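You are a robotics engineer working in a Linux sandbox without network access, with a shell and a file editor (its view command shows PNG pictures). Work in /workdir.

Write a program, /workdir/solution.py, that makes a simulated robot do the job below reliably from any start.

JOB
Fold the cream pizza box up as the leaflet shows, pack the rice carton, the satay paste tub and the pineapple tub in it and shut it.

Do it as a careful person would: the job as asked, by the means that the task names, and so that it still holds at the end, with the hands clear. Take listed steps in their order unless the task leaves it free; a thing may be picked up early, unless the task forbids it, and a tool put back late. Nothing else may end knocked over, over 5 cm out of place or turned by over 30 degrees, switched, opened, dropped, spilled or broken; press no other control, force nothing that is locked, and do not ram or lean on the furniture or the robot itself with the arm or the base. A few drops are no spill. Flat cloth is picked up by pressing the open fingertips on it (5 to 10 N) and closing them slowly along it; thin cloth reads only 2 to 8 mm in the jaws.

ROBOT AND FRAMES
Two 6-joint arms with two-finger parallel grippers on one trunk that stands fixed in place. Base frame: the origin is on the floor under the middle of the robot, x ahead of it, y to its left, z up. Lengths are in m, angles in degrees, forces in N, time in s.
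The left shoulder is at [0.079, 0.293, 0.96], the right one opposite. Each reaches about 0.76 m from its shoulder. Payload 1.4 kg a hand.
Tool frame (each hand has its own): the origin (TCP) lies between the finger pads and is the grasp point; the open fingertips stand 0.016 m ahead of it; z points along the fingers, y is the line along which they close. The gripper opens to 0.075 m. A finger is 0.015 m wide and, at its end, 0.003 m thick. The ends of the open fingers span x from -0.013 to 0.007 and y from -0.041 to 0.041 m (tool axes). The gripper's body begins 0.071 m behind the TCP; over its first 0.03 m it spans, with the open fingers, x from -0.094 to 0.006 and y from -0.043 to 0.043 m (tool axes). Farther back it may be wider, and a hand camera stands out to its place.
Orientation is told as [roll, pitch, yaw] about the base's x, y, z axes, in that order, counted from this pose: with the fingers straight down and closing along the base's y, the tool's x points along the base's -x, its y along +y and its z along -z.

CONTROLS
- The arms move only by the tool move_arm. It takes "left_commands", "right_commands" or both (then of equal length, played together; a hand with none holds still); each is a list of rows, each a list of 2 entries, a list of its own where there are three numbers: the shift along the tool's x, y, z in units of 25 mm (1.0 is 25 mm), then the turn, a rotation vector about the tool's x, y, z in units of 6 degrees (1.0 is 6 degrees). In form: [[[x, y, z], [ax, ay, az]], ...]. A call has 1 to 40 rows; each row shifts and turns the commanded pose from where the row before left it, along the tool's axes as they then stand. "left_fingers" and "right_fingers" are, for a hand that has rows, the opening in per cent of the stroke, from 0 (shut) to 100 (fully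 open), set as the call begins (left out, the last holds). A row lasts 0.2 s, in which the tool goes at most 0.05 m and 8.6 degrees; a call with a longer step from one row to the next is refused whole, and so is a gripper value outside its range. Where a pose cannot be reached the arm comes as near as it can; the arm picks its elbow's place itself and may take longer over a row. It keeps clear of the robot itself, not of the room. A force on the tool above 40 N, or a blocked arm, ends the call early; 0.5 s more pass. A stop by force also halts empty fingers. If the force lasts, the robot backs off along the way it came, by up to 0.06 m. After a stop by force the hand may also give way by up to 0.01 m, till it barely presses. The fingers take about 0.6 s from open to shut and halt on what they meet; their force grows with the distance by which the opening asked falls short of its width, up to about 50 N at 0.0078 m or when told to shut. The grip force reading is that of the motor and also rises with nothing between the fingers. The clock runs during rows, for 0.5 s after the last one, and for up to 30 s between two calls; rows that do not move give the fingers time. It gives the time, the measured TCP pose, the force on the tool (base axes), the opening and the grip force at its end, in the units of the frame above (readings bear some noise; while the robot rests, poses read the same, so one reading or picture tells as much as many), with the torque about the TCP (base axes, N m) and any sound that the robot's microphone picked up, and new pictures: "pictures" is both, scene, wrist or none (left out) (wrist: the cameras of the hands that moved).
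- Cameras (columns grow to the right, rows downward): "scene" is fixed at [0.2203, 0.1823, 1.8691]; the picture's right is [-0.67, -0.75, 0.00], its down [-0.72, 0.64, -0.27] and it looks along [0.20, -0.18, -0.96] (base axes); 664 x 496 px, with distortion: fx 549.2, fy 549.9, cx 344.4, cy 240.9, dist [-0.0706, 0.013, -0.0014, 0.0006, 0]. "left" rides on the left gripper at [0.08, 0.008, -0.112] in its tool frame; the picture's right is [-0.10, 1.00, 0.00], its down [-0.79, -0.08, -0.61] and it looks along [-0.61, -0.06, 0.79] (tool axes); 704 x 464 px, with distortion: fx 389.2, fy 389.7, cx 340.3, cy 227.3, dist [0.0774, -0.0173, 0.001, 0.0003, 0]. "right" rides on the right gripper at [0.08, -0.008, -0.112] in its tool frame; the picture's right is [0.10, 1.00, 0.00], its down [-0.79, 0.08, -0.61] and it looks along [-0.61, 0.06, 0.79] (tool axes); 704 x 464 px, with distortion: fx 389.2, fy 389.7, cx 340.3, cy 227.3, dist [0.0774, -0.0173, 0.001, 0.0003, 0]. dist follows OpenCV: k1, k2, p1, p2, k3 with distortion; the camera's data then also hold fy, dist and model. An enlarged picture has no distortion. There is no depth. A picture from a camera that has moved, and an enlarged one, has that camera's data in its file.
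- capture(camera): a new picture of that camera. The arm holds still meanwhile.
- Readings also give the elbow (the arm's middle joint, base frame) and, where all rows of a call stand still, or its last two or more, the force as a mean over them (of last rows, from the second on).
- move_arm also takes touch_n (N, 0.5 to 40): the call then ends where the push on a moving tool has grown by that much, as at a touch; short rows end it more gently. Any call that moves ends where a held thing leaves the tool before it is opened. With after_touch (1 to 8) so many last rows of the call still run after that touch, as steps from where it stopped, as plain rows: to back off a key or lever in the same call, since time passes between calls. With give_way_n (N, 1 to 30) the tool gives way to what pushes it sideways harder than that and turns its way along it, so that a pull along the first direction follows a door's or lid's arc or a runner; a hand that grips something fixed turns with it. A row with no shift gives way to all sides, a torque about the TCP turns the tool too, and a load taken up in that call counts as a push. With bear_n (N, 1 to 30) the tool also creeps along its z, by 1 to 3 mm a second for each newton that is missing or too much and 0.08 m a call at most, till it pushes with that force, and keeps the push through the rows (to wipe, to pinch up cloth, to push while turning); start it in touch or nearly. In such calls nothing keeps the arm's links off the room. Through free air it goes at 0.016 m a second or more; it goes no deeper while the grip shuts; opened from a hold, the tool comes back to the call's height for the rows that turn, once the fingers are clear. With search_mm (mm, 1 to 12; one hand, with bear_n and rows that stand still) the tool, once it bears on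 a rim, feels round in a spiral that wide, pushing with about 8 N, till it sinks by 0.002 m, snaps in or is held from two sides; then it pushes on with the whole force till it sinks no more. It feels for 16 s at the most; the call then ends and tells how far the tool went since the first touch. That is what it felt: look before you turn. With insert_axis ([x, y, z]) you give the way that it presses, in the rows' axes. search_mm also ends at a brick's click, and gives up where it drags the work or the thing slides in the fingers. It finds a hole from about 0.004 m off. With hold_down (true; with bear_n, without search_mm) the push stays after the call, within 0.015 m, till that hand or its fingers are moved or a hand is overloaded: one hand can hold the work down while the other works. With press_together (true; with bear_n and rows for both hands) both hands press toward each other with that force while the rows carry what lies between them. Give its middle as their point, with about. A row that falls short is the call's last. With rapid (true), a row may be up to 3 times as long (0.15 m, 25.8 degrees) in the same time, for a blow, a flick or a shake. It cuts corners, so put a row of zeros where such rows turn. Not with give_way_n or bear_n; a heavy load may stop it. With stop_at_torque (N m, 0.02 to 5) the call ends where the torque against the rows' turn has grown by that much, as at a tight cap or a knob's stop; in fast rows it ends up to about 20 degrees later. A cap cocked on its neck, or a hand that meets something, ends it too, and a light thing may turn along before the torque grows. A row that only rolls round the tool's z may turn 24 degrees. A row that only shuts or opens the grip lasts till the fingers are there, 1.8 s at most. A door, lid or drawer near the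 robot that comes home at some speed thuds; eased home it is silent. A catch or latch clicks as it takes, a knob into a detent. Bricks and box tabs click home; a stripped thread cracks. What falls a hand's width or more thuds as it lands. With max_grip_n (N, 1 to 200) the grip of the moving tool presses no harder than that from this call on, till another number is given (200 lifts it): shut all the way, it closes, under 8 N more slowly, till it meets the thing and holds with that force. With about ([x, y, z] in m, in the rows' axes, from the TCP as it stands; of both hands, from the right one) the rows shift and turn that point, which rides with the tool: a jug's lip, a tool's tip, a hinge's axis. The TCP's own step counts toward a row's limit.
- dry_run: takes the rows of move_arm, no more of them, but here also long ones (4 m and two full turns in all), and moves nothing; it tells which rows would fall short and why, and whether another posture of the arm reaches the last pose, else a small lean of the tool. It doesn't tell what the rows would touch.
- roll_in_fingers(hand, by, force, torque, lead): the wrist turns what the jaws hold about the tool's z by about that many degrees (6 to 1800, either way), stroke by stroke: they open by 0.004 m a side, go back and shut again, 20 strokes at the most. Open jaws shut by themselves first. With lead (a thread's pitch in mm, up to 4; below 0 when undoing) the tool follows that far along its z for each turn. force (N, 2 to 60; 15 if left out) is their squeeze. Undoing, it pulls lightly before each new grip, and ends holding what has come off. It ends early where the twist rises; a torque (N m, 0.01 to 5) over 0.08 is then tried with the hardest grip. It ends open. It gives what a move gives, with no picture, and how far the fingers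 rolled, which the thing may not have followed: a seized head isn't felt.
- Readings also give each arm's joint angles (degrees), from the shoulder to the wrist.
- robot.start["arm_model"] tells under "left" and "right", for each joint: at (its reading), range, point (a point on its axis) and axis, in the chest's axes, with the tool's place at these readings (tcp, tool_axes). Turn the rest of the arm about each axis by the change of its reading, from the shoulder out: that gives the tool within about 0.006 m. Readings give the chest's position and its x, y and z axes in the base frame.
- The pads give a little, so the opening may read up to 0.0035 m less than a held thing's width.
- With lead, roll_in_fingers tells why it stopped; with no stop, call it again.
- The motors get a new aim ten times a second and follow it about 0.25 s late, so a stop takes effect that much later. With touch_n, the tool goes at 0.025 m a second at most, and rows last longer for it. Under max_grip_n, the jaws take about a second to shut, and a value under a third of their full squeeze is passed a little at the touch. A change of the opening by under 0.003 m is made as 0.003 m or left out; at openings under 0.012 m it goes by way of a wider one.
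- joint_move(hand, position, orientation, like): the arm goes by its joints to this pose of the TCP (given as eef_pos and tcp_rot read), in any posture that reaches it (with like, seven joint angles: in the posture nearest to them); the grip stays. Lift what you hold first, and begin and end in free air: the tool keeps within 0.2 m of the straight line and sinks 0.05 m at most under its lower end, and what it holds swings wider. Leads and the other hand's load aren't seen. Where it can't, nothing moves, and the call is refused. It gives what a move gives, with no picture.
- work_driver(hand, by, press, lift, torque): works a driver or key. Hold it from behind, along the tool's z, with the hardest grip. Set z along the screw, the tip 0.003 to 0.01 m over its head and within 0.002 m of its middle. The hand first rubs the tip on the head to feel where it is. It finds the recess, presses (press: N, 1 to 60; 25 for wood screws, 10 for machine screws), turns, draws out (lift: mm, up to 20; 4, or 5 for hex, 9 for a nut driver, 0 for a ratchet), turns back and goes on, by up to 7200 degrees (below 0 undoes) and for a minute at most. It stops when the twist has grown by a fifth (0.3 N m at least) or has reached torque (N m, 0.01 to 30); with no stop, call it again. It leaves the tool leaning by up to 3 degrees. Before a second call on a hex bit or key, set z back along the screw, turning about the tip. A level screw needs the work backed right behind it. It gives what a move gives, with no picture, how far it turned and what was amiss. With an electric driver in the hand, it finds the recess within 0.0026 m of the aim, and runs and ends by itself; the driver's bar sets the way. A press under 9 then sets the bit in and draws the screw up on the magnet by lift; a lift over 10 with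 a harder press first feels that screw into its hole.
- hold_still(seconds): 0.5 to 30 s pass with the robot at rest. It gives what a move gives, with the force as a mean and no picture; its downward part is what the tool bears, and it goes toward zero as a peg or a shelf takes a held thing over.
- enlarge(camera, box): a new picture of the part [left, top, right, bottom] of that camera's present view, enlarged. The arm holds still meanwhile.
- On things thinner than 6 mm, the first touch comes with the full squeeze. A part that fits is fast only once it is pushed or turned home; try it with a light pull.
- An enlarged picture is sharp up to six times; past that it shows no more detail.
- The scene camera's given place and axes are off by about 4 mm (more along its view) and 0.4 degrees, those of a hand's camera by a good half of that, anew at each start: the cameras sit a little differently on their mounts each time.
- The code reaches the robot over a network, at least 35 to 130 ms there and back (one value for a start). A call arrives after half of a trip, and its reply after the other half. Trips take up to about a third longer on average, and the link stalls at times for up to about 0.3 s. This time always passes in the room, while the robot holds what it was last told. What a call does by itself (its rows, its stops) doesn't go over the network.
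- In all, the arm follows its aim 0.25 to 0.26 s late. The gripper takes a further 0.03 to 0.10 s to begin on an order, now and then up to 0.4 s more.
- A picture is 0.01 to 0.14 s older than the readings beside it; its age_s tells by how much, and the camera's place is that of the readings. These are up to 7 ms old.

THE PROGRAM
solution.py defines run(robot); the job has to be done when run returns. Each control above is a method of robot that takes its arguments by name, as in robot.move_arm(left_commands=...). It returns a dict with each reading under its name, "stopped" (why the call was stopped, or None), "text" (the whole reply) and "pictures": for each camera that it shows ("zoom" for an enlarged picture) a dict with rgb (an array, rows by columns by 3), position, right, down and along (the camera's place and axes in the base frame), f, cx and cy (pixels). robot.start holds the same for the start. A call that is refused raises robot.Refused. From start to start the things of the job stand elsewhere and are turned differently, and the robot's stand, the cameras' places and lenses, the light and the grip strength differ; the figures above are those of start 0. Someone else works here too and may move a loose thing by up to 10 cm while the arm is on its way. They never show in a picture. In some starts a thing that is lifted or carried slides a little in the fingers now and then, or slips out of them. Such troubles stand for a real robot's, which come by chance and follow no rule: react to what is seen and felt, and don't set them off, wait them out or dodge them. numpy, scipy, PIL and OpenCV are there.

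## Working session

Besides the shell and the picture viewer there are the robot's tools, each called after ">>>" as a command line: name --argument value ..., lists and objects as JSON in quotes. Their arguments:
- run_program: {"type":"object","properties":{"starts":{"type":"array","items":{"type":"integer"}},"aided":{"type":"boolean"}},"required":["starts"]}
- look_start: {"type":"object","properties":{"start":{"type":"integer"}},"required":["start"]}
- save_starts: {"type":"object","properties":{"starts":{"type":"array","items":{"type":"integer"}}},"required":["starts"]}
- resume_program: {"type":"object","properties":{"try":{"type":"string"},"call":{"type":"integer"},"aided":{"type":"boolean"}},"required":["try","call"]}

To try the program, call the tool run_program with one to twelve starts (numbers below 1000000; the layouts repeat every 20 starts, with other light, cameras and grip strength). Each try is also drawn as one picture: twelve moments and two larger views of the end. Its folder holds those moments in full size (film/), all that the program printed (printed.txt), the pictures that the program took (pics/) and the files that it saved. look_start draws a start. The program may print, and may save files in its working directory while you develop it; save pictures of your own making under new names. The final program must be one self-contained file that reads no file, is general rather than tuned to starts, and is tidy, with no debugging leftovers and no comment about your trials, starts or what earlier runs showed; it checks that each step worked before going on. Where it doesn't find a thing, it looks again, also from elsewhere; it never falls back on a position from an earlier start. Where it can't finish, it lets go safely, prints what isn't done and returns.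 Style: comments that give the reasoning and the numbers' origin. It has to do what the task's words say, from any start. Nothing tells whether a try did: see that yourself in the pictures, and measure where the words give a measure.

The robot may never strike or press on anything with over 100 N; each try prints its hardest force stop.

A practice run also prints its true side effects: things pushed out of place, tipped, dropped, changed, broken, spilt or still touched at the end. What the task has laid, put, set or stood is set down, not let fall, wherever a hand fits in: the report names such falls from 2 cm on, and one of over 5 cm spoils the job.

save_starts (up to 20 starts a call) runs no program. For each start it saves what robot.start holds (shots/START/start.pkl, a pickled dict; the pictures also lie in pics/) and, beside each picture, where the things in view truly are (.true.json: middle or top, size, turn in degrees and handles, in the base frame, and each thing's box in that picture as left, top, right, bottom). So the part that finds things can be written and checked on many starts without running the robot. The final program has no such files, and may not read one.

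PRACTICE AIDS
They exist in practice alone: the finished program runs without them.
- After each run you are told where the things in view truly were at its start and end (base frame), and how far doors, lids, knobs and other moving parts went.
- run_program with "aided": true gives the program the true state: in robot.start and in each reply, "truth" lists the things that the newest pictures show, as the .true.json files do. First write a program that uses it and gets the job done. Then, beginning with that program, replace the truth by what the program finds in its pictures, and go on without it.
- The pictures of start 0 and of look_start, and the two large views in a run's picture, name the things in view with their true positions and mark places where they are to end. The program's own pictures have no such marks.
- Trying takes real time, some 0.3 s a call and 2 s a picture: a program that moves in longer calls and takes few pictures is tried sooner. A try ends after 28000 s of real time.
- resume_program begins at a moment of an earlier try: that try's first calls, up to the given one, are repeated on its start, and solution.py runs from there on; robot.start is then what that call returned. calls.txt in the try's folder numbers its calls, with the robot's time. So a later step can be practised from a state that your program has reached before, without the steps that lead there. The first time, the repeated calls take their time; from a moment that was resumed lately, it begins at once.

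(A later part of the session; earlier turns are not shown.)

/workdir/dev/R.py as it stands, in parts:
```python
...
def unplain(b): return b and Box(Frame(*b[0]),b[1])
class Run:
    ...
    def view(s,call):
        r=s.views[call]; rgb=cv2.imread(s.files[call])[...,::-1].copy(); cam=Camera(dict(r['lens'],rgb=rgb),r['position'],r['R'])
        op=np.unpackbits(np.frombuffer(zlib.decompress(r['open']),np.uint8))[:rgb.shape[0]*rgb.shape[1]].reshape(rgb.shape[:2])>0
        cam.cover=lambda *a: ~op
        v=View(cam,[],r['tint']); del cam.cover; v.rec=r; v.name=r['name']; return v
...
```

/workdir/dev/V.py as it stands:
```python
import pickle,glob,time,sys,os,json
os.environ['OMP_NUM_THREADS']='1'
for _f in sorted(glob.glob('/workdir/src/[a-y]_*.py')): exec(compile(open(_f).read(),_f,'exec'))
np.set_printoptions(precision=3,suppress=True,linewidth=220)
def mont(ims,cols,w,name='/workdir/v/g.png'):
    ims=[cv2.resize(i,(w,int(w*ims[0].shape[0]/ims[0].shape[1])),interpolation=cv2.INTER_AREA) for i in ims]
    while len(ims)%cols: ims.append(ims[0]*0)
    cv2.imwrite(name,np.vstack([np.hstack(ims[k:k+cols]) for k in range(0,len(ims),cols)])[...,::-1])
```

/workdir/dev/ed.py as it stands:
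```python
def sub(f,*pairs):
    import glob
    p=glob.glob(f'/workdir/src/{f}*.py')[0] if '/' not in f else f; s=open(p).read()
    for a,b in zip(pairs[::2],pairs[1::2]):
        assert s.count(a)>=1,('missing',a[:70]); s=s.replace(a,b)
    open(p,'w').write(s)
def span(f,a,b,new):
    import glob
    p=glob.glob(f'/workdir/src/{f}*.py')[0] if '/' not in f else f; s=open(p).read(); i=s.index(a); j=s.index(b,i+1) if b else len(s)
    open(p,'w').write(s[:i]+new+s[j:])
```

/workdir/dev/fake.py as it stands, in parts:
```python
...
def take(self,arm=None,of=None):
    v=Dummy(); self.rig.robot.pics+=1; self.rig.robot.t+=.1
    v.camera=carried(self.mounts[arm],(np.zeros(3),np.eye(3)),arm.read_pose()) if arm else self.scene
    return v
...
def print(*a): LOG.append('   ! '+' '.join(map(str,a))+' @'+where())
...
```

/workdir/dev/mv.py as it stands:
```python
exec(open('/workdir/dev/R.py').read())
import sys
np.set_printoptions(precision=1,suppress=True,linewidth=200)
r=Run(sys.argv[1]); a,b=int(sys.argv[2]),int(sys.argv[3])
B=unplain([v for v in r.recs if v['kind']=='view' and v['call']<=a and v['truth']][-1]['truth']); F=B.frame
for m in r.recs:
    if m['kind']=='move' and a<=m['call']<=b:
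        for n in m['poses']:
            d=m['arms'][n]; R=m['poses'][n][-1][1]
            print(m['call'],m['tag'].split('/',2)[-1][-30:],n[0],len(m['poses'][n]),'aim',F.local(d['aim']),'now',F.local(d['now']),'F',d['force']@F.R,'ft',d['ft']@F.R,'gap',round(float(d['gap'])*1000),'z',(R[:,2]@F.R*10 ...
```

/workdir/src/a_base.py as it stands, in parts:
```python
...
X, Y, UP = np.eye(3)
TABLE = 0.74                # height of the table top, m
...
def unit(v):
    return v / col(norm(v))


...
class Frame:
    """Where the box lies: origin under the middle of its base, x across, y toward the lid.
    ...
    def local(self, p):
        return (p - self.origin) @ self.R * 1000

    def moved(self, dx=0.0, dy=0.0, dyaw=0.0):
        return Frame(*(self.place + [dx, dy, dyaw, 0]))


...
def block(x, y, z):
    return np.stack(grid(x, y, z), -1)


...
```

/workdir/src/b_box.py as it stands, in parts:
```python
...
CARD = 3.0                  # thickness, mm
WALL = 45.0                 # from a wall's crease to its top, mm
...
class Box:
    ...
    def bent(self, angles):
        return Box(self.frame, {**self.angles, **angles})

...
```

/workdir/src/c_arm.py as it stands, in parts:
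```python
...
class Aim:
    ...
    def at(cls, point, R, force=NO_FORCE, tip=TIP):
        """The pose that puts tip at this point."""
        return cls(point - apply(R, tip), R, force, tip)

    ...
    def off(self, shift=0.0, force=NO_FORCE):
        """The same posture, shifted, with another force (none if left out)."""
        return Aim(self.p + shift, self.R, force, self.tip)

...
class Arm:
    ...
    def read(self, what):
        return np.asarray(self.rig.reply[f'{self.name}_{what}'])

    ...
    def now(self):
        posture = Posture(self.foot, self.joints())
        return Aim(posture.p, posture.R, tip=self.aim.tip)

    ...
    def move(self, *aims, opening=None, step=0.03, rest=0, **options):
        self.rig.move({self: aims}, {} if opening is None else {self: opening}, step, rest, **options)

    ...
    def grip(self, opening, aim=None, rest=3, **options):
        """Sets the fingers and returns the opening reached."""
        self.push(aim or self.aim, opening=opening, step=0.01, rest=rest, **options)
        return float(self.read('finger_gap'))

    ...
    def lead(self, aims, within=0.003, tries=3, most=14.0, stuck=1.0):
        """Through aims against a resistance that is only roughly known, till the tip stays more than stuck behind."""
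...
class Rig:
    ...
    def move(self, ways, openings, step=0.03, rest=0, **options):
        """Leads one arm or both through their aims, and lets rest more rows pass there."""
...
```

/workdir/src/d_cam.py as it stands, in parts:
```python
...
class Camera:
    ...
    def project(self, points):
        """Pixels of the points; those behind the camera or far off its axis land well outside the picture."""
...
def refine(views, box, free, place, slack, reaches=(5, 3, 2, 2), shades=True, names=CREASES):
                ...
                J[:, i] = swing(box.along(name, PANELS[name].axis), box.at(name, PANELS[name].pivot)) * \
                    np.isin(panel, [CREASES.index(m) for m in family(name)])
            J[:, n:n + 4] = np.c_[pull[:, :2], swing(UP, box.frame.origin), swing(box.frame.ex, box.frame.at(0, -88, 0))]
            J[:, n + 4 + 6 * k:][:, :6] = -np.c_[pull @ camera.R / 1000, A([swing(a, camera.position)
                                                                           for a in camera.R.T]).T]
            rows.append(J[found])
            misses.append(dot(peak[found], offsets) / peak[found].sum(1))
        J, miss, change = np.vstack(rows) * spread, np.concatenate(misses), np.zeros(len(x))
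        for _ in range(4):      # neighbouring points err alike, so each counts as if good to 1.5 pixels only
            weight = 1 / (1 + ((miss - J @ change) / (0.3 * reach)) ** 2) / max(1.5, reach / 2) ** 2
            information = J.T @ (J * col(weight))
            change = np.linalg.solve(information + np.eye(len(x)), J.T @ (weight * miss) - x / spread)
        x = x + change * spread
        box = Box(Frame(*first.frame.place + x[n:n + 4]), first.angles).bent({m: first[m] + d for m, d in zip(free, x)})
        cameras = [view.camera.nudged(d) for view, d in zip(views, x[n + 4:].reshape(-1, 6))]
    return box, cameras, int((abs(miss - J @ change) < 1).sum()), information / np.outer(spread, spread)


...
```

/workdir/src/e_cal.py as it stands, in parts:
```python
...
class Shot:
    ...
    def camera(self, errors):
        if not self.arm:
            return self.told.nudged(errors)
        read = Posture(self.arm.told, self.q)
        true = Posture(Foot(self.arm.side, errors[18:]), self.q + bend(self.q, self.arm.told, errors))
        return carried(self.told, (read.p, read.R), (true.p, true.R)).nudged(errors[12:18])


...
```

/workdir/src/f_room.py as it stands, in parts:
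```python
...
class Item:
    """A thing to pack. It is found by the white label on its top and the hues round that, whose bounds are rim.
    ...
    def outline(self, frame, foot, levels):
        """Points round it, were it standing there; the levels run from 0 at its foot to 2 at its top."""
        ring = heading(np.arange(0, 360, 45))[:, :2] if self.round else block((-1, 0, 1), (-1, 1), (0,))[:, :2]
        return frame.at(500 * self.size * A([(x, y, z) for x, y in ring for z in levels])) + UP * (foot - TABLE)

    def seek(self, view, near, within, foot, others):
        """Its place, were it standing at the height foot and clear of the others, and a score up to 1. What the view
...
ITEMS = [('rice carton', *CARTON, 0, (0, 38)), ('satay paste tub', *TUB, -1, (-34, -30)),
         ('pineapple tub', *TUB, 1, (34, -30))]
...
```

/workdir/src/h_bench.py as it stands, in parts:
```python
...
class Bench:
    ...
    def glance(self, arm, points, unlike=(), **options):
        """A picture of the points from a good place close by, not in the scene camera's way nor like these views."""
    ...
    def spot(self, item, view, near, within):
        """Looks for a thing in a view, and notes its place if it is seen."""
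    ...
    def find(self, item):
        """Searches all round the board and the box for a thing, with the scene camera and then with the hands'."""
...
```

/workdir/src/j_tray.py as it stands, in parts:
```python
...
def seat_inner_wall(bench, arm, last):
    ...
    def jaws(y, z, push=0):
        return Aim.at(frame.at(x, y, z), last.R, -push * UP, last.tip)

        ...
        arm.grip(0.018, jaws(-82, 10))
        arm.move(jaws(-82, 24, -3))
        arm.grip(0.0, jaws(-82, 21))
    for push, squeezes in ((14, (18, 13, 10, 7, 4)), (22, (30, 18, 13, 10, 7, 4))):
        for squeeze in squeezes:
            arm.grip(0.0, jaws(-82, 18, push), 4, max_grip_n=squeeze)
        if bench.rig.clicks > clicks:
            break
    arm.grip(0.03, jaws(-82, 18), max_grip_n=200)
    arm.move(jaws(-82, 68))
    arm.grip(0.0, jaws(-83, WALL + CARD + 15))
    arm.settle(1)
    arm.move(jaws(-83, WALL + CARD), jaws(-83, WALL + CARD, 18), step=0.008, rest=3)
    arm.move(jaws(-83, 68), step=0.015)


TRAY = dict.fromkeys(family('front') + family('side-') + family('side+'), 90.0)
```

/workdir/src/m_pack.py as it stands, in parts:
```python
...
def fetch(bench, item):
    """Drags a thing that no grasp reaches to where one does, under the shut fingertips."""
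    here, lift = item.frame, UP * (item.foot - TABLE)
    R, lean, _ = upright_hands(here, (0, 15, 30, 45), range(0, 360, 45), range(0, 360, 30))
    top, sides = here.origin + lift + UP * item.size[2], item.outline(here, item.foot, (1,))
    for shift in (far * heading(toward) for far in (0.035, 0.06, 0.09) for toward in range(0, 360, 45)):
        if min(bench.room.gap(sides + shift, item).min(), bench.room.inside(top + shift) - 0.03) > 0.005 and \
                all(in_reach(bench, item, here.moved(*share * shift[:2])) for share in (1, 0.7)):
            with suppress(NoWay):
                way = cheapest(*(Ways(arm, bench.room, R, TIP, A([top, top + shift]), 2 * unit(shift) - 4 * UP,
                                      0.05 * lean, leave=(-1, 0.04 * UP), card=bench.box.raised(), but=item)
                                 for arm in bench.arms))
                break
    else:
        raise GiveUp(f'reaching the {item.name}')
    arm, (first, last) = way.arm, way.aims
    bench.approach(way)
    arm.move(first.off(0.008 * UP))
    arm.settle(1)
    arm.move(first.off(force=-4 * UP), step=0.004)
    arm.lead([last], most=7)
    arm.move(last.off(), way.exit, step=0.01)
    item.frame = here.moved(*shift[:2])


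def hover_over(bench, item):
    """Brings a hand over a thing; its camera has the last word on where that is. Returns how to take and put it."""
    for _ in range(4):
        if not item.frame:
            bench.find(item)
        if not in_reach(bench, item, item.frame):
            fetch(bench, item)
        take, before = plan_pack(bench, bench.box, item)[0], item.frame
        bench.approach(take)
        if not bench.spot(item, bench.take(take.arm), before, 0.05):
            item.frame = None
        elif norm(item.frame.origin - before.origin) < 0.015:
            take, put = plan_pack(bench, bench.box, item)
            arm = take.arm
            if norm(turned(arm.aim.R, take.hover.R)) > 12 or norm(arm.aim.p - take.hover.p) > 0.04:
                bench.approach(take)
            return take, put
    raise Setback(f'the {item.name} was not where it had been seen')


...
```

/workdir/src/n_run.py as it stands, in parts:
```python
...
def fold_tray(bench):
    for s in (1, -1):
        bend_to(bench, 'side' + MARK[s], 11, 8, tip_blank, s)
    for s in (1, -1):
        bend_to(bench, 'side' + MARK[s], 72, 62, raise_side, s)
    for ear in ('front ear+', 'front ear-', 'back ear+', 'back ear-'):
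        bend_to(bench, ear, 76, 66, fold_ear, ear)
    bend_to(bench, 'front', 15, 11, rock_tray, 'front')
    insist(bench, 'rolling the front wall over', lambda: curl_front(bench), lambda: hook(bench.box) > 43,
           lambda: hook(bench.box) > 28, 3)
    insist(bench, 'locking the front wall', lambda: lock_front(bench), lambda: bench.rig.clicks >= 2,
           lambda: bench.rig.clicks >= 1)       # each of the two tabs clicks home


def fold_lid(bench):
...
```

```bash
cd /workdir; grep -n "class Item" -A112 src/f_room.py; grep -n "def spot" -A42 src/h_bench.py; dev/lg 101_start9 700 | cut -c1-200 | head -32
```

```text
75:class Item:
76-    """A thing to pack. It is found by the white label on its top and the hues round that, whose bounds are rim.
77-
78-    The tubs differ only in that one is yellow. This decides which is which, but never hides one: both go in alike.
79-    """
80-
81-    def __init__(self, name, size, label, rim, yellow, spot):
82-        self.name, self.size, self.label, self.rim, self.yellow, self.spot = name, A(size), label, A(rim), yellow, spot
83-        self.round = size[0] == size[1]
84-        self.frame, self.foot, self.packed = None, TABLE + BOARD_SIZE[2], False
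85-
86-    def spot_in(self, box):
87-        """Its frame and the height of its foot once it is packed."""
88-        return Frame(*box.frame.at(*self.spot, 0)[:2], box.frame.place[2]), TABLE + CARD / 1000
89-
90-    def outline(self, frame, foot, levels):
91-        """Points round it, were it standing there; the levels run from 0 at its foot to 2 at its top."""
92-        ring = heading(np.arange(0, 360, 45))[:, :2] if self.round else block((-1, 0, 1), (-1, 1), (0,))[:, :2]
93-        return frame.at(500 * self.size * A([(x, y, z) for x, y in ring for z in levels])) + UP * (foot - TABLE)
94-
95-    def seek(self, view, near, within, foot, others):
96-        """Its place, were it standing at the height foot and clear of the others, and a score up to 1. What the view
97-        does not show counts neither for nor against a place."""
98-        chart, wide = Chart(near, within + 0.07, 0.002), within > 0.03
99-        rim_like = ((view.hue > self.rim[0]) & (view.hue < self.rim[1])).all(-1)
100-        layers = np.dstack([view.open, view.light + view.hue[..., 1], rim_like, view.hue]) * col(view.open)
101-        layers = chart.read(view, layers, foot + self.size[2])
102-
103-        def score_at(yaw):      # a white label is far brighter in blue light than any of the rims
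104-            sums = [chart.mean(layers, [self.label @ turn(UP, yaw).T], ring) for ring in (0, 0.005)]
105-            label, rim = (each[..., 1:] / np.maximum(each[..., :1], 0.05) for each in sums)
106-            off_hue = 4 * np.maximum(norm(label[..., 2:] - LABEL_HUE) - 0.13, 0) + np.maximum(0.7 - rim[..., 1], 0) + \
107-                wide * self.yellow * np.clip(rim[..., 3] + 0.35, -0.15, 0.15)
108-            in_view = np.interp(np.minimum(*sums)[..., 0], (0.25, 0.45, 1), (0, 0.87, 1))
109-            return in_view * (np.tanh((label - rim)[..., 0] / 0.7) - off_hue)
110-
111-        allowed = chart.within(within)
112-        for other in others if wide else ():
113-            allowed &= norm(chart.xy - other.frame.place[:2]) > 0.028
114-        score, frame = chart.best(score_at, [0] if self.round else np.arange(0, 180, 6), allowed)
115-        return (score, frame) if self.round else chart.best(score_at, frame.place[2] + np.arange(-4, 5), allowed)
116-
117-
118-# Sizes (m) and hues as the pictures show them. The spots (box frame, mm) leave 16 mm or more between the things.
119-BOARD_SIZE, LEAFLET_SIZE, LEAFLET_LEAN = A([0.15, 0.25, 0.009]), A([0.193, 0.42, 0.265]), 20
120-CARTON = (0.11, 0.05, 0.03), block((-0.049, 0.049), (-0.0175, 0.0175), (0,)), ((-0.8, -0.8), (0.11, -0.01))
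121-TUB = (0.052, 0.052, 0.033), heading(np.arange(0, 360, 15)) * 0.02, ((0.3, -2.5), (0.8, 0.05))
122-ITEMS = [('rice carton', *CARTON, 0, (0, 38)), ('satay paste tub', *TUB, -1, (-34, -30)),
123-         ('pineapple tub', *TUB, 1, (34, -30))]
124-
125-
126-def block_gap(points, frame, size, foot=TABLE):
127-    """Distance of points from an upright block."""
128-    beyond = abs(frame.local(points) / 1000 - UP * (foot - TABLE + size[2] / 2)) - size / 2
129-    return norm(np.maximum(beyond, 0)) + np.minimum(beyond.max(-1), 0)
130-
131-
132-class Room:
133-    """What lies round the box. Edge and leaflet are frames whose x points away from the robot."""
134-
135-    def __init__(self):
136-        self.edge = self.board = None
137-        self.leaflet = Frame(0.46, 0, 0)        # till it is seen, the arms keep to the near part of their reach
138-        self.items = [Item(*item) for item in ITEMS]
139-
140-    def survey(self, views, blank):
141-        """Finds the table's near edge, the leaflet's foot and the board; returns what is still missing."""
142-        chart = Chart((0.5, 0.05), 0.6, 0.004)
143-        table = np.max([chart.read(view, view.table & view.open, TABLE) for view in views], 0)
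144-        paper = chart.fused(views, lambda view: 1.0 - view.like(BOARD_HUE, 0.11) - 2.0 * view.table, TABLE)
145-        flat = blank.frame.local(np.dstack([chart.xy, np.full(table.shape, TABLE)]))
146-        paper[np.max([panel.depth(flat) for panel in PANELS.values()], 0) > -6] = -0.5
147-        wood = chart.fused(views, lambda view: 1.0 * view.like(BOARD_HUE, 0.11) - view.table, TABLE + BOARD_SIZE[2])
148-
149-        def edge(yaw):
150-            return chart.mean(table, [strip((0, 0.04), (-0.35, 0.35), yaw)]) - \
151-                3 * chart.mean(table, [strip((-0.06, -0.004), (-0.35, 0.35), yaw)])
152-
153-        def leaflet(yaw):       # paper behind the line, table in front of it and at both its ends
154-            half = LEAFLET_SIZE[1] / 2
155-            ends = [strip((0, 0.03), (s * (half + 0.02), s * (half + 0.05)), yaw) for s in (-1, 1)]
156-            return 0.5 * chart.mean(paper, [strip((0.002, 0.04), (-half, half), yaw)]) - \
157-                0.3 * chart.mean(paper, [strip((-0.03, -0.002), (-half, half), yaw)]) - 0.2 * chart.mean(paper, ends)
158-
159-        def board(yaw):         # the floor is wooden too, but there the wood goes on beyond the outline
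160-            outline = [strip(*np.outer(BOARD_SIZE[:2], (-0.5, 0.5)), yaw)]
161-            return (chart.mean(wood, outline) - chart.mean(np.maximum(wood, 3 * wood), outline, 0.015)) / 2
162-
163-        missing, ahead = [], chart.xy[..., 0]       # the wall behind the table is beyond reach, and is left out
164-        for name, score_at, yaws, allowed, least in (
165-                ('edge', edge, np.arange(-3, 4), ahead < 0.45, 0.2),
166-                ('leaflet', leaflet, np.arange(-24, 25, 1.5), (ahead > 0.4) & (ahead < 0.85), 0.55),
167-                ('board', board, np.arange(0, 180, 3), chart.within(0.55), 0.4)):
168-            score, frame = chart.best(score_at, yaws, allowed)
169-            if score > least:
170-                setattr(self, name, frame)
171-            else:
172-                missing.append(name)
173-        return missing
174-
175-    def gap(self, points, but=None):
176-        """Distance of points from the leaflet (taken as endless sideways), the board and the things but one."""
177-        x, _, z = np.moveaxis(self.leaflet.local(points) / 1000, -1, 0)
178-        gaps = [np.maximum(z * sind(LEAFLET_LEAN) - x * cosd(LEAFLET_LEAN), z - LEAFLET_SIZE[2])]
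179-        gaps += [block_gap(points, self.board, BOARD_SIZE)] if self.board else []
180-        gaps += [block_gap(points, item.frame, item.size, item.foot) for item in self.items
181-                 if item.frame and item is not but and not item.packed]
182-        return np.min(gaps, 0)
183-
184-    def box_gap(self, box):
185-        """Least distance of the box from all that, and from the trunk's plate."""
186-        points = box.cloud()
187-        return min(self.gap(points).min(), block_gap(points, Frame(0, 0, 0), A([0.33, 0.9, 0.07]), 0.8).min())
230:    def spot(self, item, view, near, within):
231-        """Looks for a thing in a view, and notes its place if it is seen."""
232-        others = [other for other in self.room.items if other.frame and other is not item]
233-        for reach in (within, 0.015):       # what it stands on is known only once it has been found
234-            foot = self.footing(near)
235-            score, near = item.seek(view, near.origin, reach, foot, others)
236-        if score > 0.5:     # a label scores 0.7 to 0.95
237-            item.frame, item.foot = near, foot
238-        return score > 0.5
239-
240-    def find(self, item):
241-        """Searches all round the board and the box for a thing, with the scene camera and then with the hands'."""
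242-        item.frame, places = None, [self.room.board, self.box.frame]
243-        middle = Frame(*np.mean([place.origin[:2] for place in places], 0), 0)
244-        for arm in self.arms:
245-            self.rest(arm)
246-        view = self.take(of=middle.at(block((-250, 250), (-330, 330), (0,))))
247-        if self.spot(item, view, middle, 0.4):
248-            return
249-        for arm, place in zip((self.right, self.right, self.right, self.left), places + [middle, self.box.frame]):
250-            area = place.at(block((-120, 0, 120), (-120, 0, 120), (30,)))
251-            if self.spot(item, self.glance(arm, area, reach=(0.28, 0.45)), place, 0.25):
252-                return
253-        raise GiveUp('finding the ' + item.name)
254-
255-    def confirm(self, arm):
256-        """Checks, just before a hand comes down, that the box still is where it was seen."""
257-        if not self.grip:
258-            seen = self.track([self.take(arm), self.take(of=self.box.cloud())], self.box, None)
259-            if norm(seen.cloud(['base']) - self.box.cloud(['base'])).max() > 0.007:
260-                self.box = seen
261-                raise Moved('the box has been moved')
262-
263-    def views_of(self, box, names):
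264-        """Pictures of the named panels: two from the hands that are free, and the scene camera's."""
265-        points = np.vstack([box.at(name, EDGES[name][0]) for name in names])
266-        free, views = [arm for arm in self.arms if not arm.busy], []
267-        free.sort(key=lambda arm: -arm.now().point[2])
268-        for arm in (free * 2)[:2]:
269-            views.append(self.glance(arm, points, views))
270-        return views + [self.take(of=box.cloud())]
271-
272-    def track(self, views, box, doubts):
===== 101_start9
  -> 385,79,17 B19 fl70 |B+12 fe--7 fe+-9
[706 1098] park  -> 387,81,18 B30
[715 1113] pack satay paste tub
[736 1140] pack pineapple tub
[756 1164] pack rice carton
[756 1164] fetch rice carton
[767 1180] fetch rice carton
[777 1193] fetch rice carton
[787 1213] fetch rice carton
[797 1232] !! packing the rice carton: the rice carton was not where it had been seen
[797 1232] back_off
[800 1237] ~ fill/back_off/play None ['left short: row 6 (row 6: joint 4 at its end (1 is at the shoulder); short by 0.008 m and 0.0 degrees)']
[813 1253] pack rice carton
[813 1253] fetch rice carton
[823 1271] spot rice carton False [0.278 -0.245 133. 0.] true [0.244 -0.245 132.741 0.] [0.749, 0.779] 0
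[823 1271] find rice carton
[826 1276] fetch rice carton
[836 1296] spot rice carton False [0.279 -0.241 131. 0.] true [0.254 -0.247 131.741 0.] [0.749, 0.779] 0
[836 1296] find rice carton
[839 1300] fetch rice carton
[849 1320] spot rice carton False [0.288 -0.242 132. 0.] true [0.26 -0.249 131.741 0.] [0.749, 0.779] 0
[849 1320] find rice carton
[854 1330] spot rice carton False [0.26 -0.244 131. 0.] true [0.26 -0.249 131.741 0.] [0.749, 0.779] 0
[854 1330] !! packing the rice carton: the rice carton was not where it had been seen
[854 1330] back_off
[869 1348] pack rice carton
[869 1348] find rice carton
[874 1360] spot rice carton False [0.259 -0.243 132. 0.] true [0.26 -0.249 131.741 0.] [0.749, 0.779] 0
[874 1360] find rice carton
[879 1370] spot rice carton False [0.26 -0.244 131. 0.] true [0.26 -0.249 131.741 0.] [0.749, 0.779] 0
[879 1370] find rice carton
```

```bash
cd /workdir; ls runs/101_start9/pics | awk -F_ '$1>=820 && $1<=880' | tr '\n' ' '; python3 dev/mv.py 101_start9 813 836 | cut -c1-170; cat /tmp/t5.py
```

```text
821_right.json 821_right.png 831_right.json 831_right.png 841_right.json 841_right.png 852_right.json 852_right.png 862_scene.json 862_scene.png 863_zoom.json 863_zoom.png 865_left.json 865_left.png 867_right.json 867_right.png 868_zoom.json 868_zoom.png 878_right.json 878_right.png 814 er_over/fetch/approach/go/play r 16 aim [-237.5 -266.9   69. ] now [-236.6 -267.2   67.5] F [0. 0. 0.] ft [ 0.8  1.2 -0.4] gap 0 z [ -0.7  -0.  -10. ] x [-5.6 -8.3  0
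815 hover_over/fetch/play r 1 aim [-237.5 -266.9   47. ] now [-234.9 -265.5   48.4] F [0. 0. 0.] ft [ 0.1 -0.6  0.2] gap 0 z [ -0.7  -0.  -10. ] x [-5.6 -8.3  0.4]
816 hover_over/fetch/settle/play r 1 aim [-237.5 -266.9   47. ] now [-237.8 -266.4   46.3] F [0. 0. 0.] ft [ 0.1  0.6 -0.1] gap 0 z [ -0.7  -0.1 -10. ] x [-5.6 -8.3  0.4]
817 hover_over/fetch/play r 3 aim [-237.5 -266.9   39. ] now [-238.2 -266.    39.6] F [ 0.  0. -4.] ft [-1.   0.   7.4] gap 0 z [ -0.7   0.  -10. ] x [-5.6 -8.3  0.4]
818 over_over/fetch/lead/push/play r 3 aim [-203.  -277.9   36.6] now [-227.6 -273.1   39.5] F [ 1.9 -0.6 -4. ] ft [-6.   3.4 10.6] gap 0 z [ -0.1  -0.  -10. ] x [-5.6 -8
819 over_over/fetch/lead/push/play r 1 aim [-203.  -277.9   36.6] now [-227.1 -272.9   39.7] F [ 1.9 -0.6 -4. ] ft [-6.5  3.1 14.3] gap 0 z [  0.2  -0.1 -10. ] x [-5.5 -8
820 over_over/fetch/lead/push/play r 1 aim [-203.  -277.9   36.6] now [-226.8 -273.2   39.7] F [ 1.9 -0.6 -4. ] ft [-5.   2.8 12.1] gap 0 z [  0.3  -0.2 -10. ] x [-5.5 -8
821 hover_over/fetch/play r 7 aim [-204.1 -277.6   79. ] now [-207.4 -274.5   74.1] F [0. 0. 0.] ft [-0.2 -0.4 -0.8] gap 0 z [ -0.7  -0.1 -10. ] x [-5.6 -8.3  0.4]
822 hover_over/approach/go/play r 18 aim [-195.6 -295.6   92. ] now [-194.8 -295.6   93.5] F [0. 0. 0.] ft [1.  1.4 0.1] gap 75 z [ 2.2 -5.9 -7.7] x [-3.7  6.8 -6.3]
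824 er_over/find/find/rest/go/play l 6 aim [-26.2 355.5 234.5] now [-26.1 353.4 233.8] F [0. 0. 0.] ft [-0.3 -0.4 -0.3] gap 75 z [ 1.7  0.3 -9.8] x [-9.8 -0.8 -1.7]
825 er_over/find/find/rest/go/play r 6 aim [-277.3 -429.4  234.5] now [-276.7 -433.6  232.1] F [0. 0. 0.] ft [ 1.2  0.9 -0.8] gap 75 z [ 1.3 -1.5 -9.8] x [-6.7  7.2 -2. ]
827 er_over/fetch/approach/go/play r 14 aim [-234.3 -263.    69. ] now [-233.6 -263.5   70.2] F [0. 0. 0.] ft [0.9 0.  0.2] gap 0 z [ -0.7  -0.  -10. ] x [-5.9 -8.1  0.4]
828 hover_over/fetch/play r 1 aim [-234.3 -263.    47. ] now [-234.7 -263.9   47.5] F [0. 0. 0.] ft [1.  0.2 1.3] gap 0 z [ -0.7  -0.  -10. ] x [-5.9 -8.1  0.4]
829 hover_over/fetch/settle/play r 1 aim [-234.3 -263.    47. ] now [-236.6 -263.1   45.9] F [0. 0. 0.] ft [-1.9 -1.1  1. ] gap 0 z [ -0.7  -0.  -10. ] x [-5.9 -8.1  0.5]
830 hover_over/fetch/play r 3 aim [-234.3 -263.    39. ] now [-234.6 -261.7   39.7] F [ 0.  0. -4.] ft [-0.9 -0.5  8.9] gap 0 z [ -0.8   0.1 -10. ] x [-5.9 -8.1  0.4]
831 over_over/fetch/lead/push/play r 3 aim [-199.9 -274.1   36.6] now [-226.6 -266.4   39.7] F [ 1.9 -0.6 -4. ] ft [-5.2  3.7 10. ] gap 0 z [ -0.2   0.  -10. ] x [-5.8 -8
832 over_over/fetch/lead/push/play r 1 aim [-199.9 -274.1   36.6] now [-223.9 -267.6   39.7] F [ 1.9 -0.6 -4. ] ft [-3.6  2.9  8.9] gap 0 z [  0.3  -0.2 -10. ] x [-5.8 -8
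833 over_over/fetch/lead/push/play r 1 aim [-199.9 -274.1   36.6] now [-218.7 -271.7   39.8] F [ 1.9 -0.6 -4. ] ft [-5.1  2.6  8.7] gap 0 z [  0.3  -0.2 -10. ] x [-5.8 -8
834 hover_over/fetch/play r 8 aim [-201.  -273.7   79. ] now [-200.9 -271.5   75.1] F [0. 0. 0.] ft [-0.5  0.3 -1. ] gap 0 z [ -0.7  -0.  -10. ] x [-5.9 -8.1  0.4]
835 hover_over/approach/go/play r 18 aim [-193.1 -292.1   92. ] now [-193.3 -290.5   90. ] F [0. 0. 0.] ft [-0.3  0.5  0.7] gap 75 z [ 2.  -6.  -7.7] x [-3.5  6.9 -6.3]
import sys; exec(open('/workdir/dev/R.py').read())
ims=[]
for a in sys.argv[1:]:
    n,c=a.split(':'); r=Run(n); c=int(c); v=r.view(c); im=draw(v)
    for it in [Item(*i) for i in ITEMS]:
        place,(foot,top),tilt,stamp=v.rec['items'][it.name]; F=Frame(*place)
        px=v.camera.project(F.at(1000*it.label)+UP*(top-TABLE)); cv2.polylines(im,[cv2.convexHull(px.astype(np.int32))],True,(255,0,0),1)
    ims.append(cv2.resize(im,(704,464)))
mont(ims,2,704)
```

```bash
cd /workdir; python3 /tmp/t5.py 101_start9:879 101_start9:823; python3 - <<'E'
exec(open('/workdir/dev/R.py').read())
r=Run('101_start9'); v=r.view(879); it=Item(*ITEMS[0]); place,(foot,top),tilt,stamp=v.rec['items'][it.name]; F=Frame(*place)
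print(it.seek(v,F.origin,0.05,0.749,[])[0], it.seek(v,F.origin,0.015,0.749,[])[0])
px=v.camera.project(F.at(block((-40,0,40),(-12,12),(0,)))+UP*(top-TABLE)).astype(int)
for x,y in px: print(x,y,v.open[y,x],v.hue[y,x].round(2),v.light[y,x].round(2))
px=v.camera.project(F.at(block((-52,0,52),(-22,22),(0,)))+UP*(top-TABLE)).astype(int)
for x,y in px: print(x,y,v.open[y,x],v.hue[y,x].round(2),v.light[y,x].round(2))
E
```

```text
0.3757828880646555 0.3803552402067659
339 125 True [0.17 0.07] 5.43
290 121 True [0.19 0.06] 5.38
346 55 True [0.19 0.06] 5.19
286 49 True [0.2  0.03] 5.24
359 -58 False [0.14 0.13] 4.74
280 -68 False [ 0.28 -0.05] 2.8
356 142 True [0.11 0.04] 5.3
271 135 True [-0.01 -0.02] 4.89
371 57 True [0.14 0.05] 5.29
261 47 True [ 0.35 -0.4 ] 3.8
401 -104 True [0.16 0.15] 4.89
240 -125 False [ 0.43 -0.08] 4.13
```

View /workdir/v/g.png

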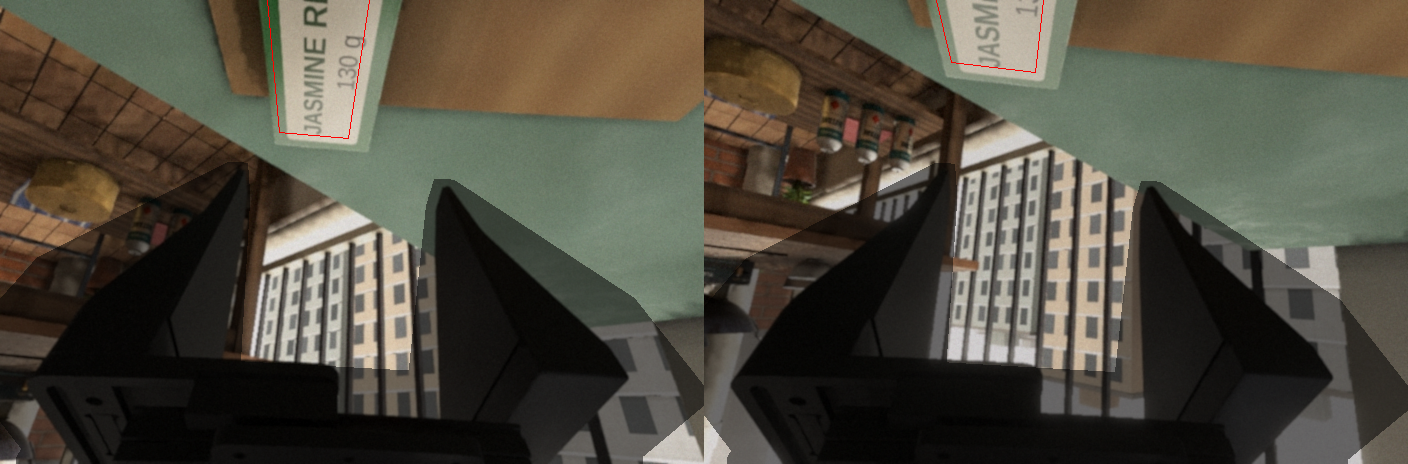

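```bash
cd /workdir; python3 - <<'E'
exec(open('/workdir/dev/ed.py').read())
sub('m_','''    arm.lead([last], most=7)
    arm.move(last.off(), way.exit, step=0.01)
    item.frame = here.moved(*shift[:2])
''','''    arm.lead([last], tries=4)
    end = arm.now()
    arm.move(end, end.off(0.04 * UP), step=0.01)
    item.frame = here.moved(*(end.point - top)[:2])
''','2 * unit(shift) - 4 * UP','3 * unit(shift) - 4 * UP',
'''        if not bench.spot(item, bench.take(take.arm), before, 0.05):
            item.frame = None
''','''        # From a hand that leans far, the label is seen too flat on; it then looks from higher up.
        if not (bench.spot(item, bench.take(take.arm), before, 0.05) or
                bench.spot(item, bench.glance(take.arm, item.outline(before, item.foot, (2,))), before, 0.1)):
            item.frame = None
''','''    for _ in range(4):
        if not item.frame:
            bench.find(item)''','''    for _ in range(5):
        if not item.frame:
            bench.find(item)''')
E
dev/lg 101_start18 480 | cut -c1-220 | head -50; python3 dev/mv.py 101_start18 615 646 | grep ' r ' | cut -c1-150
```

```text
===== 101_start18
  -> 425,259,17 F27
[493 720] curl_front
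[493 720] slide [0.4 0.068 -4. 0.]  -> 389,104,15
[511 758] slide [0.4 0.068 -4. 0.]  -> 404,70,4 F24
[534 790] slide [0.4 0.068 -4. 0.]  -> 405,68,1  -> 405,68,0 s+83 s-89 fe-87 F53 T53
[598 872] lock_front  -> 405,68,1
[642 922] ~ fold_tray/lock_front/seat_inner_wall/grip/push/play None ['heard: click, click']
[645 926] ~ fold_tray/lock_front/seat_inner_wall/grip/push/play stopped in row 2 (right hand): the force on the tool passed its limit at 40 N (the readings are from after the stop) []
[645 926] !! locking the front wall: stopped in row 2 (right hand): the force on the tool passed its limit at 40 N (the readings are from after the stop)
[645 926] back_off  -> 404,70,1 s+89 fe-90 F89 T82 I98 |T-30 I+28
[663 951] rock_tray back  -> 404,70,1  |T-32 I+25  -> 405,72,1 B20 |T-29 I+28
[684 987] raise_lid
[684 987] take_tray (25, 0)  -> 405,72,1  |T-29 I+28
[694 1000] carry [0.4 0.068 9. 0.]  -> 396,66,9,1  |T-31 I+25  -> 397,62,9 B35 |T-29 I+26 fe++7
[718 1038] fold_wing 1
[718 1038] carry [0.4 0.105 55. 10.]  -> 397,104,55,10  |T-27 I+26 fe++7  -> 396,104,55,10 fl-7 w+88 |T-31 I+21 fe++9
[745 1082] fold_wing -1
[745 1082] carry [0.42 0.118 45. 20.]  -> 418,116,44,20  |F+7 T-34 fe++9  -> 418,117,44,20 B30 fl-3 w-88 |T-32 I+17 fe++10
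[770 1122] fold_flap
[770 1122] carry [0.4 0.055 0. 0.]  -> 397,54,-0  |T-35 fe++9  -> 397,55,-0 fl70 |T-35 fe++9
[806 1168] park
[806 1168] carry [0.4 0.068 9. 0.]  -> 398,68,9  |T-36 fe++9
[815 1179] !! setting the tray down: no posture reaches
[815 1179] back_off  -> 398,68,9  |T-32 I+16
[831 1206] park
[831 1206] take_tray (25, 0)  -> 398,68,9  |T-31 I+18
[841 1220] carry [0.398 0.069 8.938 0.]  -> 396,71,9  |T-31  -> 397,71,9  |T-29 I+19
[859 1238] pack rice carton  -> 397,71,9  |T-29 I+17
[881 1267] pack satay paste tub  -> 397,71,9  |T-26 I+22 fe--7
[903 1295] pack pineapple tub  -> 397,71,9  |T-29 I+19  -> 397,71,9  |T-26 I+21
[930 1322] shut  -> 397,71,9  |T-29 I+19  -> 397,73,8 B87 fl86 L93 |T-29 I+19 B+7 L-9
[979 1395] END real 1866 cpu 173 mem 344 true [0.397 0.073 8.365 0.] F89 T82 I97 B87 L93 fl86 s-91 fe-90 be-89 w-88 s+90 fe+90 be+89 w+88
615 lead/push/play r 2 aim [-10.  -83.   59.8] now [ -9.1 -79.8  58.4] F [ 0.  1. -2.] ft [-4.2 -2.6  2.1] gap 56 z [  0.4   0.4 -10. ] x [-10.    0.3
616 lead/push/play r 1 aim [-10.  -83.   59.8] now [ -8.9 -79.7  57.4] F [ 0.  1. -2.] ft [0.  1.7 1.9] gap 56 z [  0.4   0.4 -10. ] x [-10.    0.3  -
617 lead/push/play r 1 aim [-10.  -78.1  49.2] now [ -9.2 -74.6  47.1] F [ 0.  1. -3.] ft [-2.4 -2.6  2.9] gap 56 z [  0.4   0.3 -10. ] x [-10.    0.3
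618 lead/push/play r 1 aim [-10.  -78.1  49.2] now [ -8.8 -74.9  48.1] F [ 0.  1. -3.] ft [2.9 0.3 2.2] gap 56 z [  0.3   0.3 -10. ] x [-10.    0.3  -
619 grip/push/play r 2 aim [ -9.9 -73.2  42. ] now [ -9.3 -72.   40.1] F [ 0.  1. -5.] ft [ 0.4 -2.3  3.9] gap 51 z [  0.3   0.2 -10. ] x [-10.    0.3
620 lead/push/play r 1 aim [ -9.9 -72.6  39. ] now [ -9.3 -72.1  39.8] F [ 0.  1. -5.] ft [ 0.5 -2.   6.4] gap 51 z [  0.3   0.2 -10. ] x [-10.    0.3
621 grip/push/play r 1 aim [ -9.9 -69.2  36. ] now [ -9.1 -68.1  38.9] F [ 0.  0. -5.] ft [-0.  -2.   6.2] gap 41 z [  0.3   0.  -10. ] x [-10.    0.3
622 lead/push/play r 1 aim [ -9.9 -69.2  33. ] now [ -9.1 -68.1  38.4] F [ 0.  0. -5.] ft [-0.2 -1.9  7.1] gap 41 z [  0.3   0.  -10. ] x [-10.    0.3
623 lead/push/play r 1 aim [ -9.9 -69.2  33. ] now [ -9.3 -68.1  37.6] F [ 0.  0. -5.] ft [-2.4 -2.1  8.4] gap 40 z [  0.2  -0.  -10. ] x [-10.    0.3
624 grip/push/play r 1 aim [ -9.9 -70.2  32. ] now [ -9.  -69.2  37.6] F [ 0.  0. -6.] ft [-0.8 -2.   8.2] gap 37 z [  0.3  -0.  -10. ] x [-10.    0.3
625 lead/push/play r 1 aim [ -9.9 -70.2  28.4] now [ -9.1 -69.1  37.3] F [ 0.  0. -6.] ft [-0.9 -1.4  9.5] gap 37 z [  0.3  -0.  -10. ] x [-10.    0.3
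626 lead/push/play r 1 aim [ -9.9 -70.2  28.4] now [ -9.1 -69.5  35. ] F [ 0.  0. -6.] ft [ 0.7 -0.4 11.7] gap 36 z [  0.2  -0.  -10. ] x [-10.    0.3
627 grip/push/play r 1 aim [ -9.9 -71.7  24. ] now [ -8.7 -71.8  35.1] F [ 0.  0. -6.] ft [ 2.5 -0.8 11.3] gap 31 z [  0.3  -0.  -10. ] x [-10.    0.3
628 lead/push/play r 1 aim [ -9.9 -71.7  20.4] now [ -9.2 -72.4  31.8] F [ 0.  0. -6.] ft [ 1.2 -0.8  8.2] gap 30 z [  0.3  -0.  -10. ] x [-10.    0.3
629 lead/push/play r 1 aim [ -9.9 -71.7  20.4] now [ -8.7 -74.   11.4] F [ 0.  0. -6.] ft [-2.4 -1.2  4.2] gap 31 z [  0.2   0.  -10. ] x [-10.    0.3
630 grip/push/play r 1 aim [-10.  -73.7  15. ] now [ -9.2 -76.1   5.3] F [ 0.  0. -4.] ft [-0.6 -0.4 -0.4] gap 26 z [  0.3   0.1 -10. ] x [-10.    0.3
632 grip/push/play r 1 aim [-10.  -73.7  15. ] now [ -9.1 -75.8   4. ] F [ 0.  0. -4.] ft [-1.1 -1.1  2.9] gap 26 z [  0.3   0.1 -10. ] x [-10.    0.3
633 lead/push/play r 1 aim [-10.  -73.7  12.6] now [ -9.1 -75.7   3.9] F [ 0.  0. -4.] ft [-0.9 -2.4  3.9] gap 26 z [  0.3   0.1 -10. ] x [-10.    0.3
634 lead/push/play r 1 aim [-10.  -73.7  12.6] now [ -9.1 -75.    4.9] F [ 0.  0. -4.] ft [3.5 1.8 0.5] gap 26 z [  0.3   0.2 -10. ] x [-10.    0.3  -
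635 seat_inner_wall/grip/push/play r 4 aim [-10.  -75.7  12. ] now [ -8.7 -76.4   6.2] F [0. 0. 0.] ft [-0.6 -0.5  0.6] gap 24 z [  0.4   0.3 -10. ] x
636 seat_inner_wall/grip/push/play r 7 aim [-10.  -80.7  18. ] now [ -8.8 -83.4   7.1] F [0. 0. 2.] ft [ 0.9 -1.1 -2.8] gap 8 z [  0.4   0.3 -10. ] x 
637 seat_inner_wall/grip/push/play r 5 aim [-10.  -80.7  10. ] now [ -6.4 -79.    7.6] F [0. 0. 0.] ft [-0.1 -1.   0.1] gap 18 z [  0.4   0.2 -10. ] x
638 seat_inner_wall/play r 1 aim [-10.  -80.7  24. ] now [ -7.8 -79.5  17.7] F [0. 0. 3.] ft [-1.1 -0.9 -0.1] gap 18 z [  0.4   0.4 -10. ] x [-10.    
639 seat_inner_wall/grip/push/play r 5 aim [-10.  -80.7  21. ] now [ -7.5 -83.1  17. ] F [0. 0. 0.] ft [ 1.7 -0.   1. ] gap 9 z [  0.4   0.2 -10. ] x 
640 seat_inner_wall/grip/push/play r 9 aim [-10.  -80.7  18. ] now [ -7.8 -83.7  14.1] F [  0.   0. -14.] ft [ 1.5 -1.1 15. ] gap 9 z [  0.1  -0.4 -10
641 seat_inner_wall/grip/push/play r 5 aim [-10.  -80.7  18. ] now [ -7.8 -83.6  14. ] F [  0.   0. -14.] ft [ 0.4 -0.4 13.6] gap 9 z [  0.1  -0.4 -10
642 seat_inner_wall/grip/push/play r 5 aim [-10.  -80.7  18. ] now [ -7.8 -83.6  13.9] F [  0.   0. -14.] ft [ 1.4 -0.7 15.4] gap 9 z [  0.1  -0.4 -10
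643 seat_inner_wall/grip/push/play r 5 aim [-10.  -80.7  18. ] now [ -7.8 -83.6  13.9] F [  0.   0. -14.] ft [ 1.5 -0.1 14.6] gap 9 z [  0.1  -0.4 -10
644 seat_inner_wall/grip/push/play r 5 aim [-10.  -80.7  18. ] now [ -7.4 -83.8   7.3] F [  0.   0. -14.] ft [ 0.3 -0.9  8.8] gap 10 z [  0.1  -0.4 -1
645 seat_inner_wall/grip/push/play r 8 aim [-10.  -80.7  18. ] now [ -7.4 -86.    5.2] F [0. 0. 0.] ft [2.6 1.5 1.3] gap 22 z [  0.4   0.2 -10. ] x [-
```

```bash
cd /workdir; python3 - <<'E'
exec(open('/workdir/dev/ed.py').read())
sub('j_','''    arm.grip(0.03, jaws(-82, 18), max_grip_n=200)
    arm.move(jaws(-82, 68))
    arm.grip(0.0, jaws(-83, WALL + CARD + 15))
''','''    arm.grip(0.026, jaws(-82, 18), max_grip_n=15)
    arm.move(jaws(-82, 68))
    arm.grip(0.0, jaws(-83, WALL + CARD + 15), max_grip_n=200)
''')
sub('n_','''each of the two tabs clicks home
''','''each of the two tabs clicks home
    bench.box = bench.box.bent(TRAY)
''')
E
cat > /tmp/pk.py <<'E'
exec(open('/workdir/dev/R.py').read())
import sys
np.set_printoptions(precision=0,suppress=True,linewidth=200)
for name in sys.argv[1:]:
    r=Run(name); v=[v for v in r.recs if v['kind']=='view' and 'look_over' in v['tag']]
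    if not v: continue
    v=v[-1]; B=unplain(v['truth']); out=[]
    for it in [Item(*i) for i in ITEMS]:
        place,(foot,top),tilt,stamp=v['items'][it.name]; F=Frame(*place); o=B.frame.local(it.outline(F,foot,(0,)))[:,:2]-[0,2]
        out.append(f"{it.name[:5]} {B.frame.local(F.origin)[:2]} max {abs(o).max():.0f} z {foot*1000:.0f} t {tilt} {'' if v['call']-stamp<5 else 'stale'}")
    print(name,' | '.join(out))
E
python3 /tmp/pk.py 101_start{11,13,15,16,17,18,19} 099_start{1,2,5}; for s in 11 13 15 16 17 19; do dev/lg 101_start$s 0 | grep -oE '\] [a-z_]+( [a-z+-]+| -?1)*' | sed 's/\] //; s/fold_//; s/_[a-z]*//' | tr '\n' ',' | cut -c1-420; echo; done
```

```text
101_start11 rice  [-0. 36.] max 60 z 743 t 0  | satay [-31. -32.] max 60 z 743 t 0  | pinea [ 38. -30.] max 63 z 743 t 0 
101_start13 rice  [-2. 35.] max 58 z 743 t 0  | satay [-37. -33.] max 62 z 743 t 0  | pinea [ 29. -31.] max 59 z 743 t 0 
101_start15 rice  [-4. 35.] max 59 z 743 t 0  | satay [-40. -31.] max 66 z 743 t 0  | pinea [ 35. -33.] max 61 z 743 t 0 
101_start16 rice  [-6. 38.] max 63 z 743 t 0  | satay [-30. -29.] max 57 z 743 t 0  | pinea [ 32. -30.] max 57 z 743 t 0 
101_start17 rice  [-3. 32.] max 58 z 743 t 0  | satay [-35. -36.] max 63 z 743 t 0  | pinea [ 37. -36.] max 63 z 743 t 0 
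101_start18 rice  [ 3. 40.] max 63 z 743 t 0  | satay [-33. -31.] max 58 z 743 t 0  | pinea [ 34. -29.] max 60 z 743 t 0 
101_start19 rice  [-6. 38.] max 62 z 743 t 0  | satay [-35. -32.] max 61 z 743 t 0  | pinea [ 32. -32.] max 59 z 743 t 0 
099_start1 rice  [-3. 37.] max 60 z 743 t 0  | satay [-35. -33.] max 61 z 743 t 0  | pinea [ 33. -32.] max 59 z 743 t 0 
099_start2 rice  [-0. 37.] max 61 z 743 t 0  | satay [-33. -32.] max 59 z 743 t 0  | pinea [ 36. -30.] max 61 z 743 t 0 
099_start5 rice  [ 6. 36.] max 61 z 743 t 0  | satay [ 38. -32.] max 63 z 743 t 0  | pinea [-31. -33.] max 61 z 743 t 0 
calibrated 1,true,slide,slide,calibrated,true,tip 1,tip 1,tip -1,raise 1,raise -1,ear front ear+,ear front ear-,ear back ear+,ear back ear-,rock front,curl,lock,rock back,confirm,raise,take,wing 1,carry,wing -1,carry,flap,carry,park,carry,pack rice carton,pack satay paste tub,pack pineapple tub,shut,

calibrated 1,true,slide,slide,calibrated,true,tip 1,tip 1,tip -1,slide,slide,raise 1,raise -1,ear front ear+,ear front ear-,ear back ear+,ear back ear-,rock front,curl,lock,rock back,raise,take,carry,wing 1,carry,wing -1,carry,flap,carry,park,carry,pack rice carton,pack satay paste tub,back,pack satay paste tub,find satay paste tub,pack pineapple tub,shut,

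calibrated 1,true,slide,slide,calibrated,true,tip 1,tip 1,tip -1,slide,raise 1,raise -1,ear front ear+,ear front ear-,ear back ear+,ear back ear-,rock front,curl,lock,rock back,raise,take,carry,wing 1,carry,wing -1,carry,flap,carry,park,carry,pack rice carton,pack satay paste tub,pack pineapple tub,shut,

calibrated 1,true,slide,slide,calibrated,true,tip 1,slide,tip 1,tip -1,raise 1,raise -1,ear front ear+,ear front ear-,ear back ear+,ear back ear-,rock front,curl,lock,slide,slide,slide,rock back,raise,take,carry,wing 1,carry,wing -1,carry,flap,carry,park,pack rice carton,pack satay paste tub,pack pineapple tub,shut,

calibrated 1,true,slide,slide,calibrated,true,tip 1,tip 1,tip -1,raise 1,raise -1,ear front ear+,ear front ear-,ear front ear-,ear back ear+,ear back ear-,rock front,curl,lock,rock back,raise,take,carry,wing 1,carry,wing -1,carry,flap,carry,park,carry,pack rice carton,confirm,pack satay paste tub,confirm,pack pineapple tub,spot pineapple tub,true,find pineapple tub,confirm,confirm,shut,confirm,

calibrated 1,true,slide,slide,calibrated,true,tip 1,tip 1,tip -1,raise 1,raise -1,ear front ear+,ear front ear-,slide,ear back ear+,ear back ear-,rock front,curl,lock,rock back,raise,take,carry,wing 1,carry,wing -1,carry,flap,carry,park,carry,pack satay paste tub,pack pineapple tub,pack rice carton,fetch rice carton,fetch rice carton,shut,
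```

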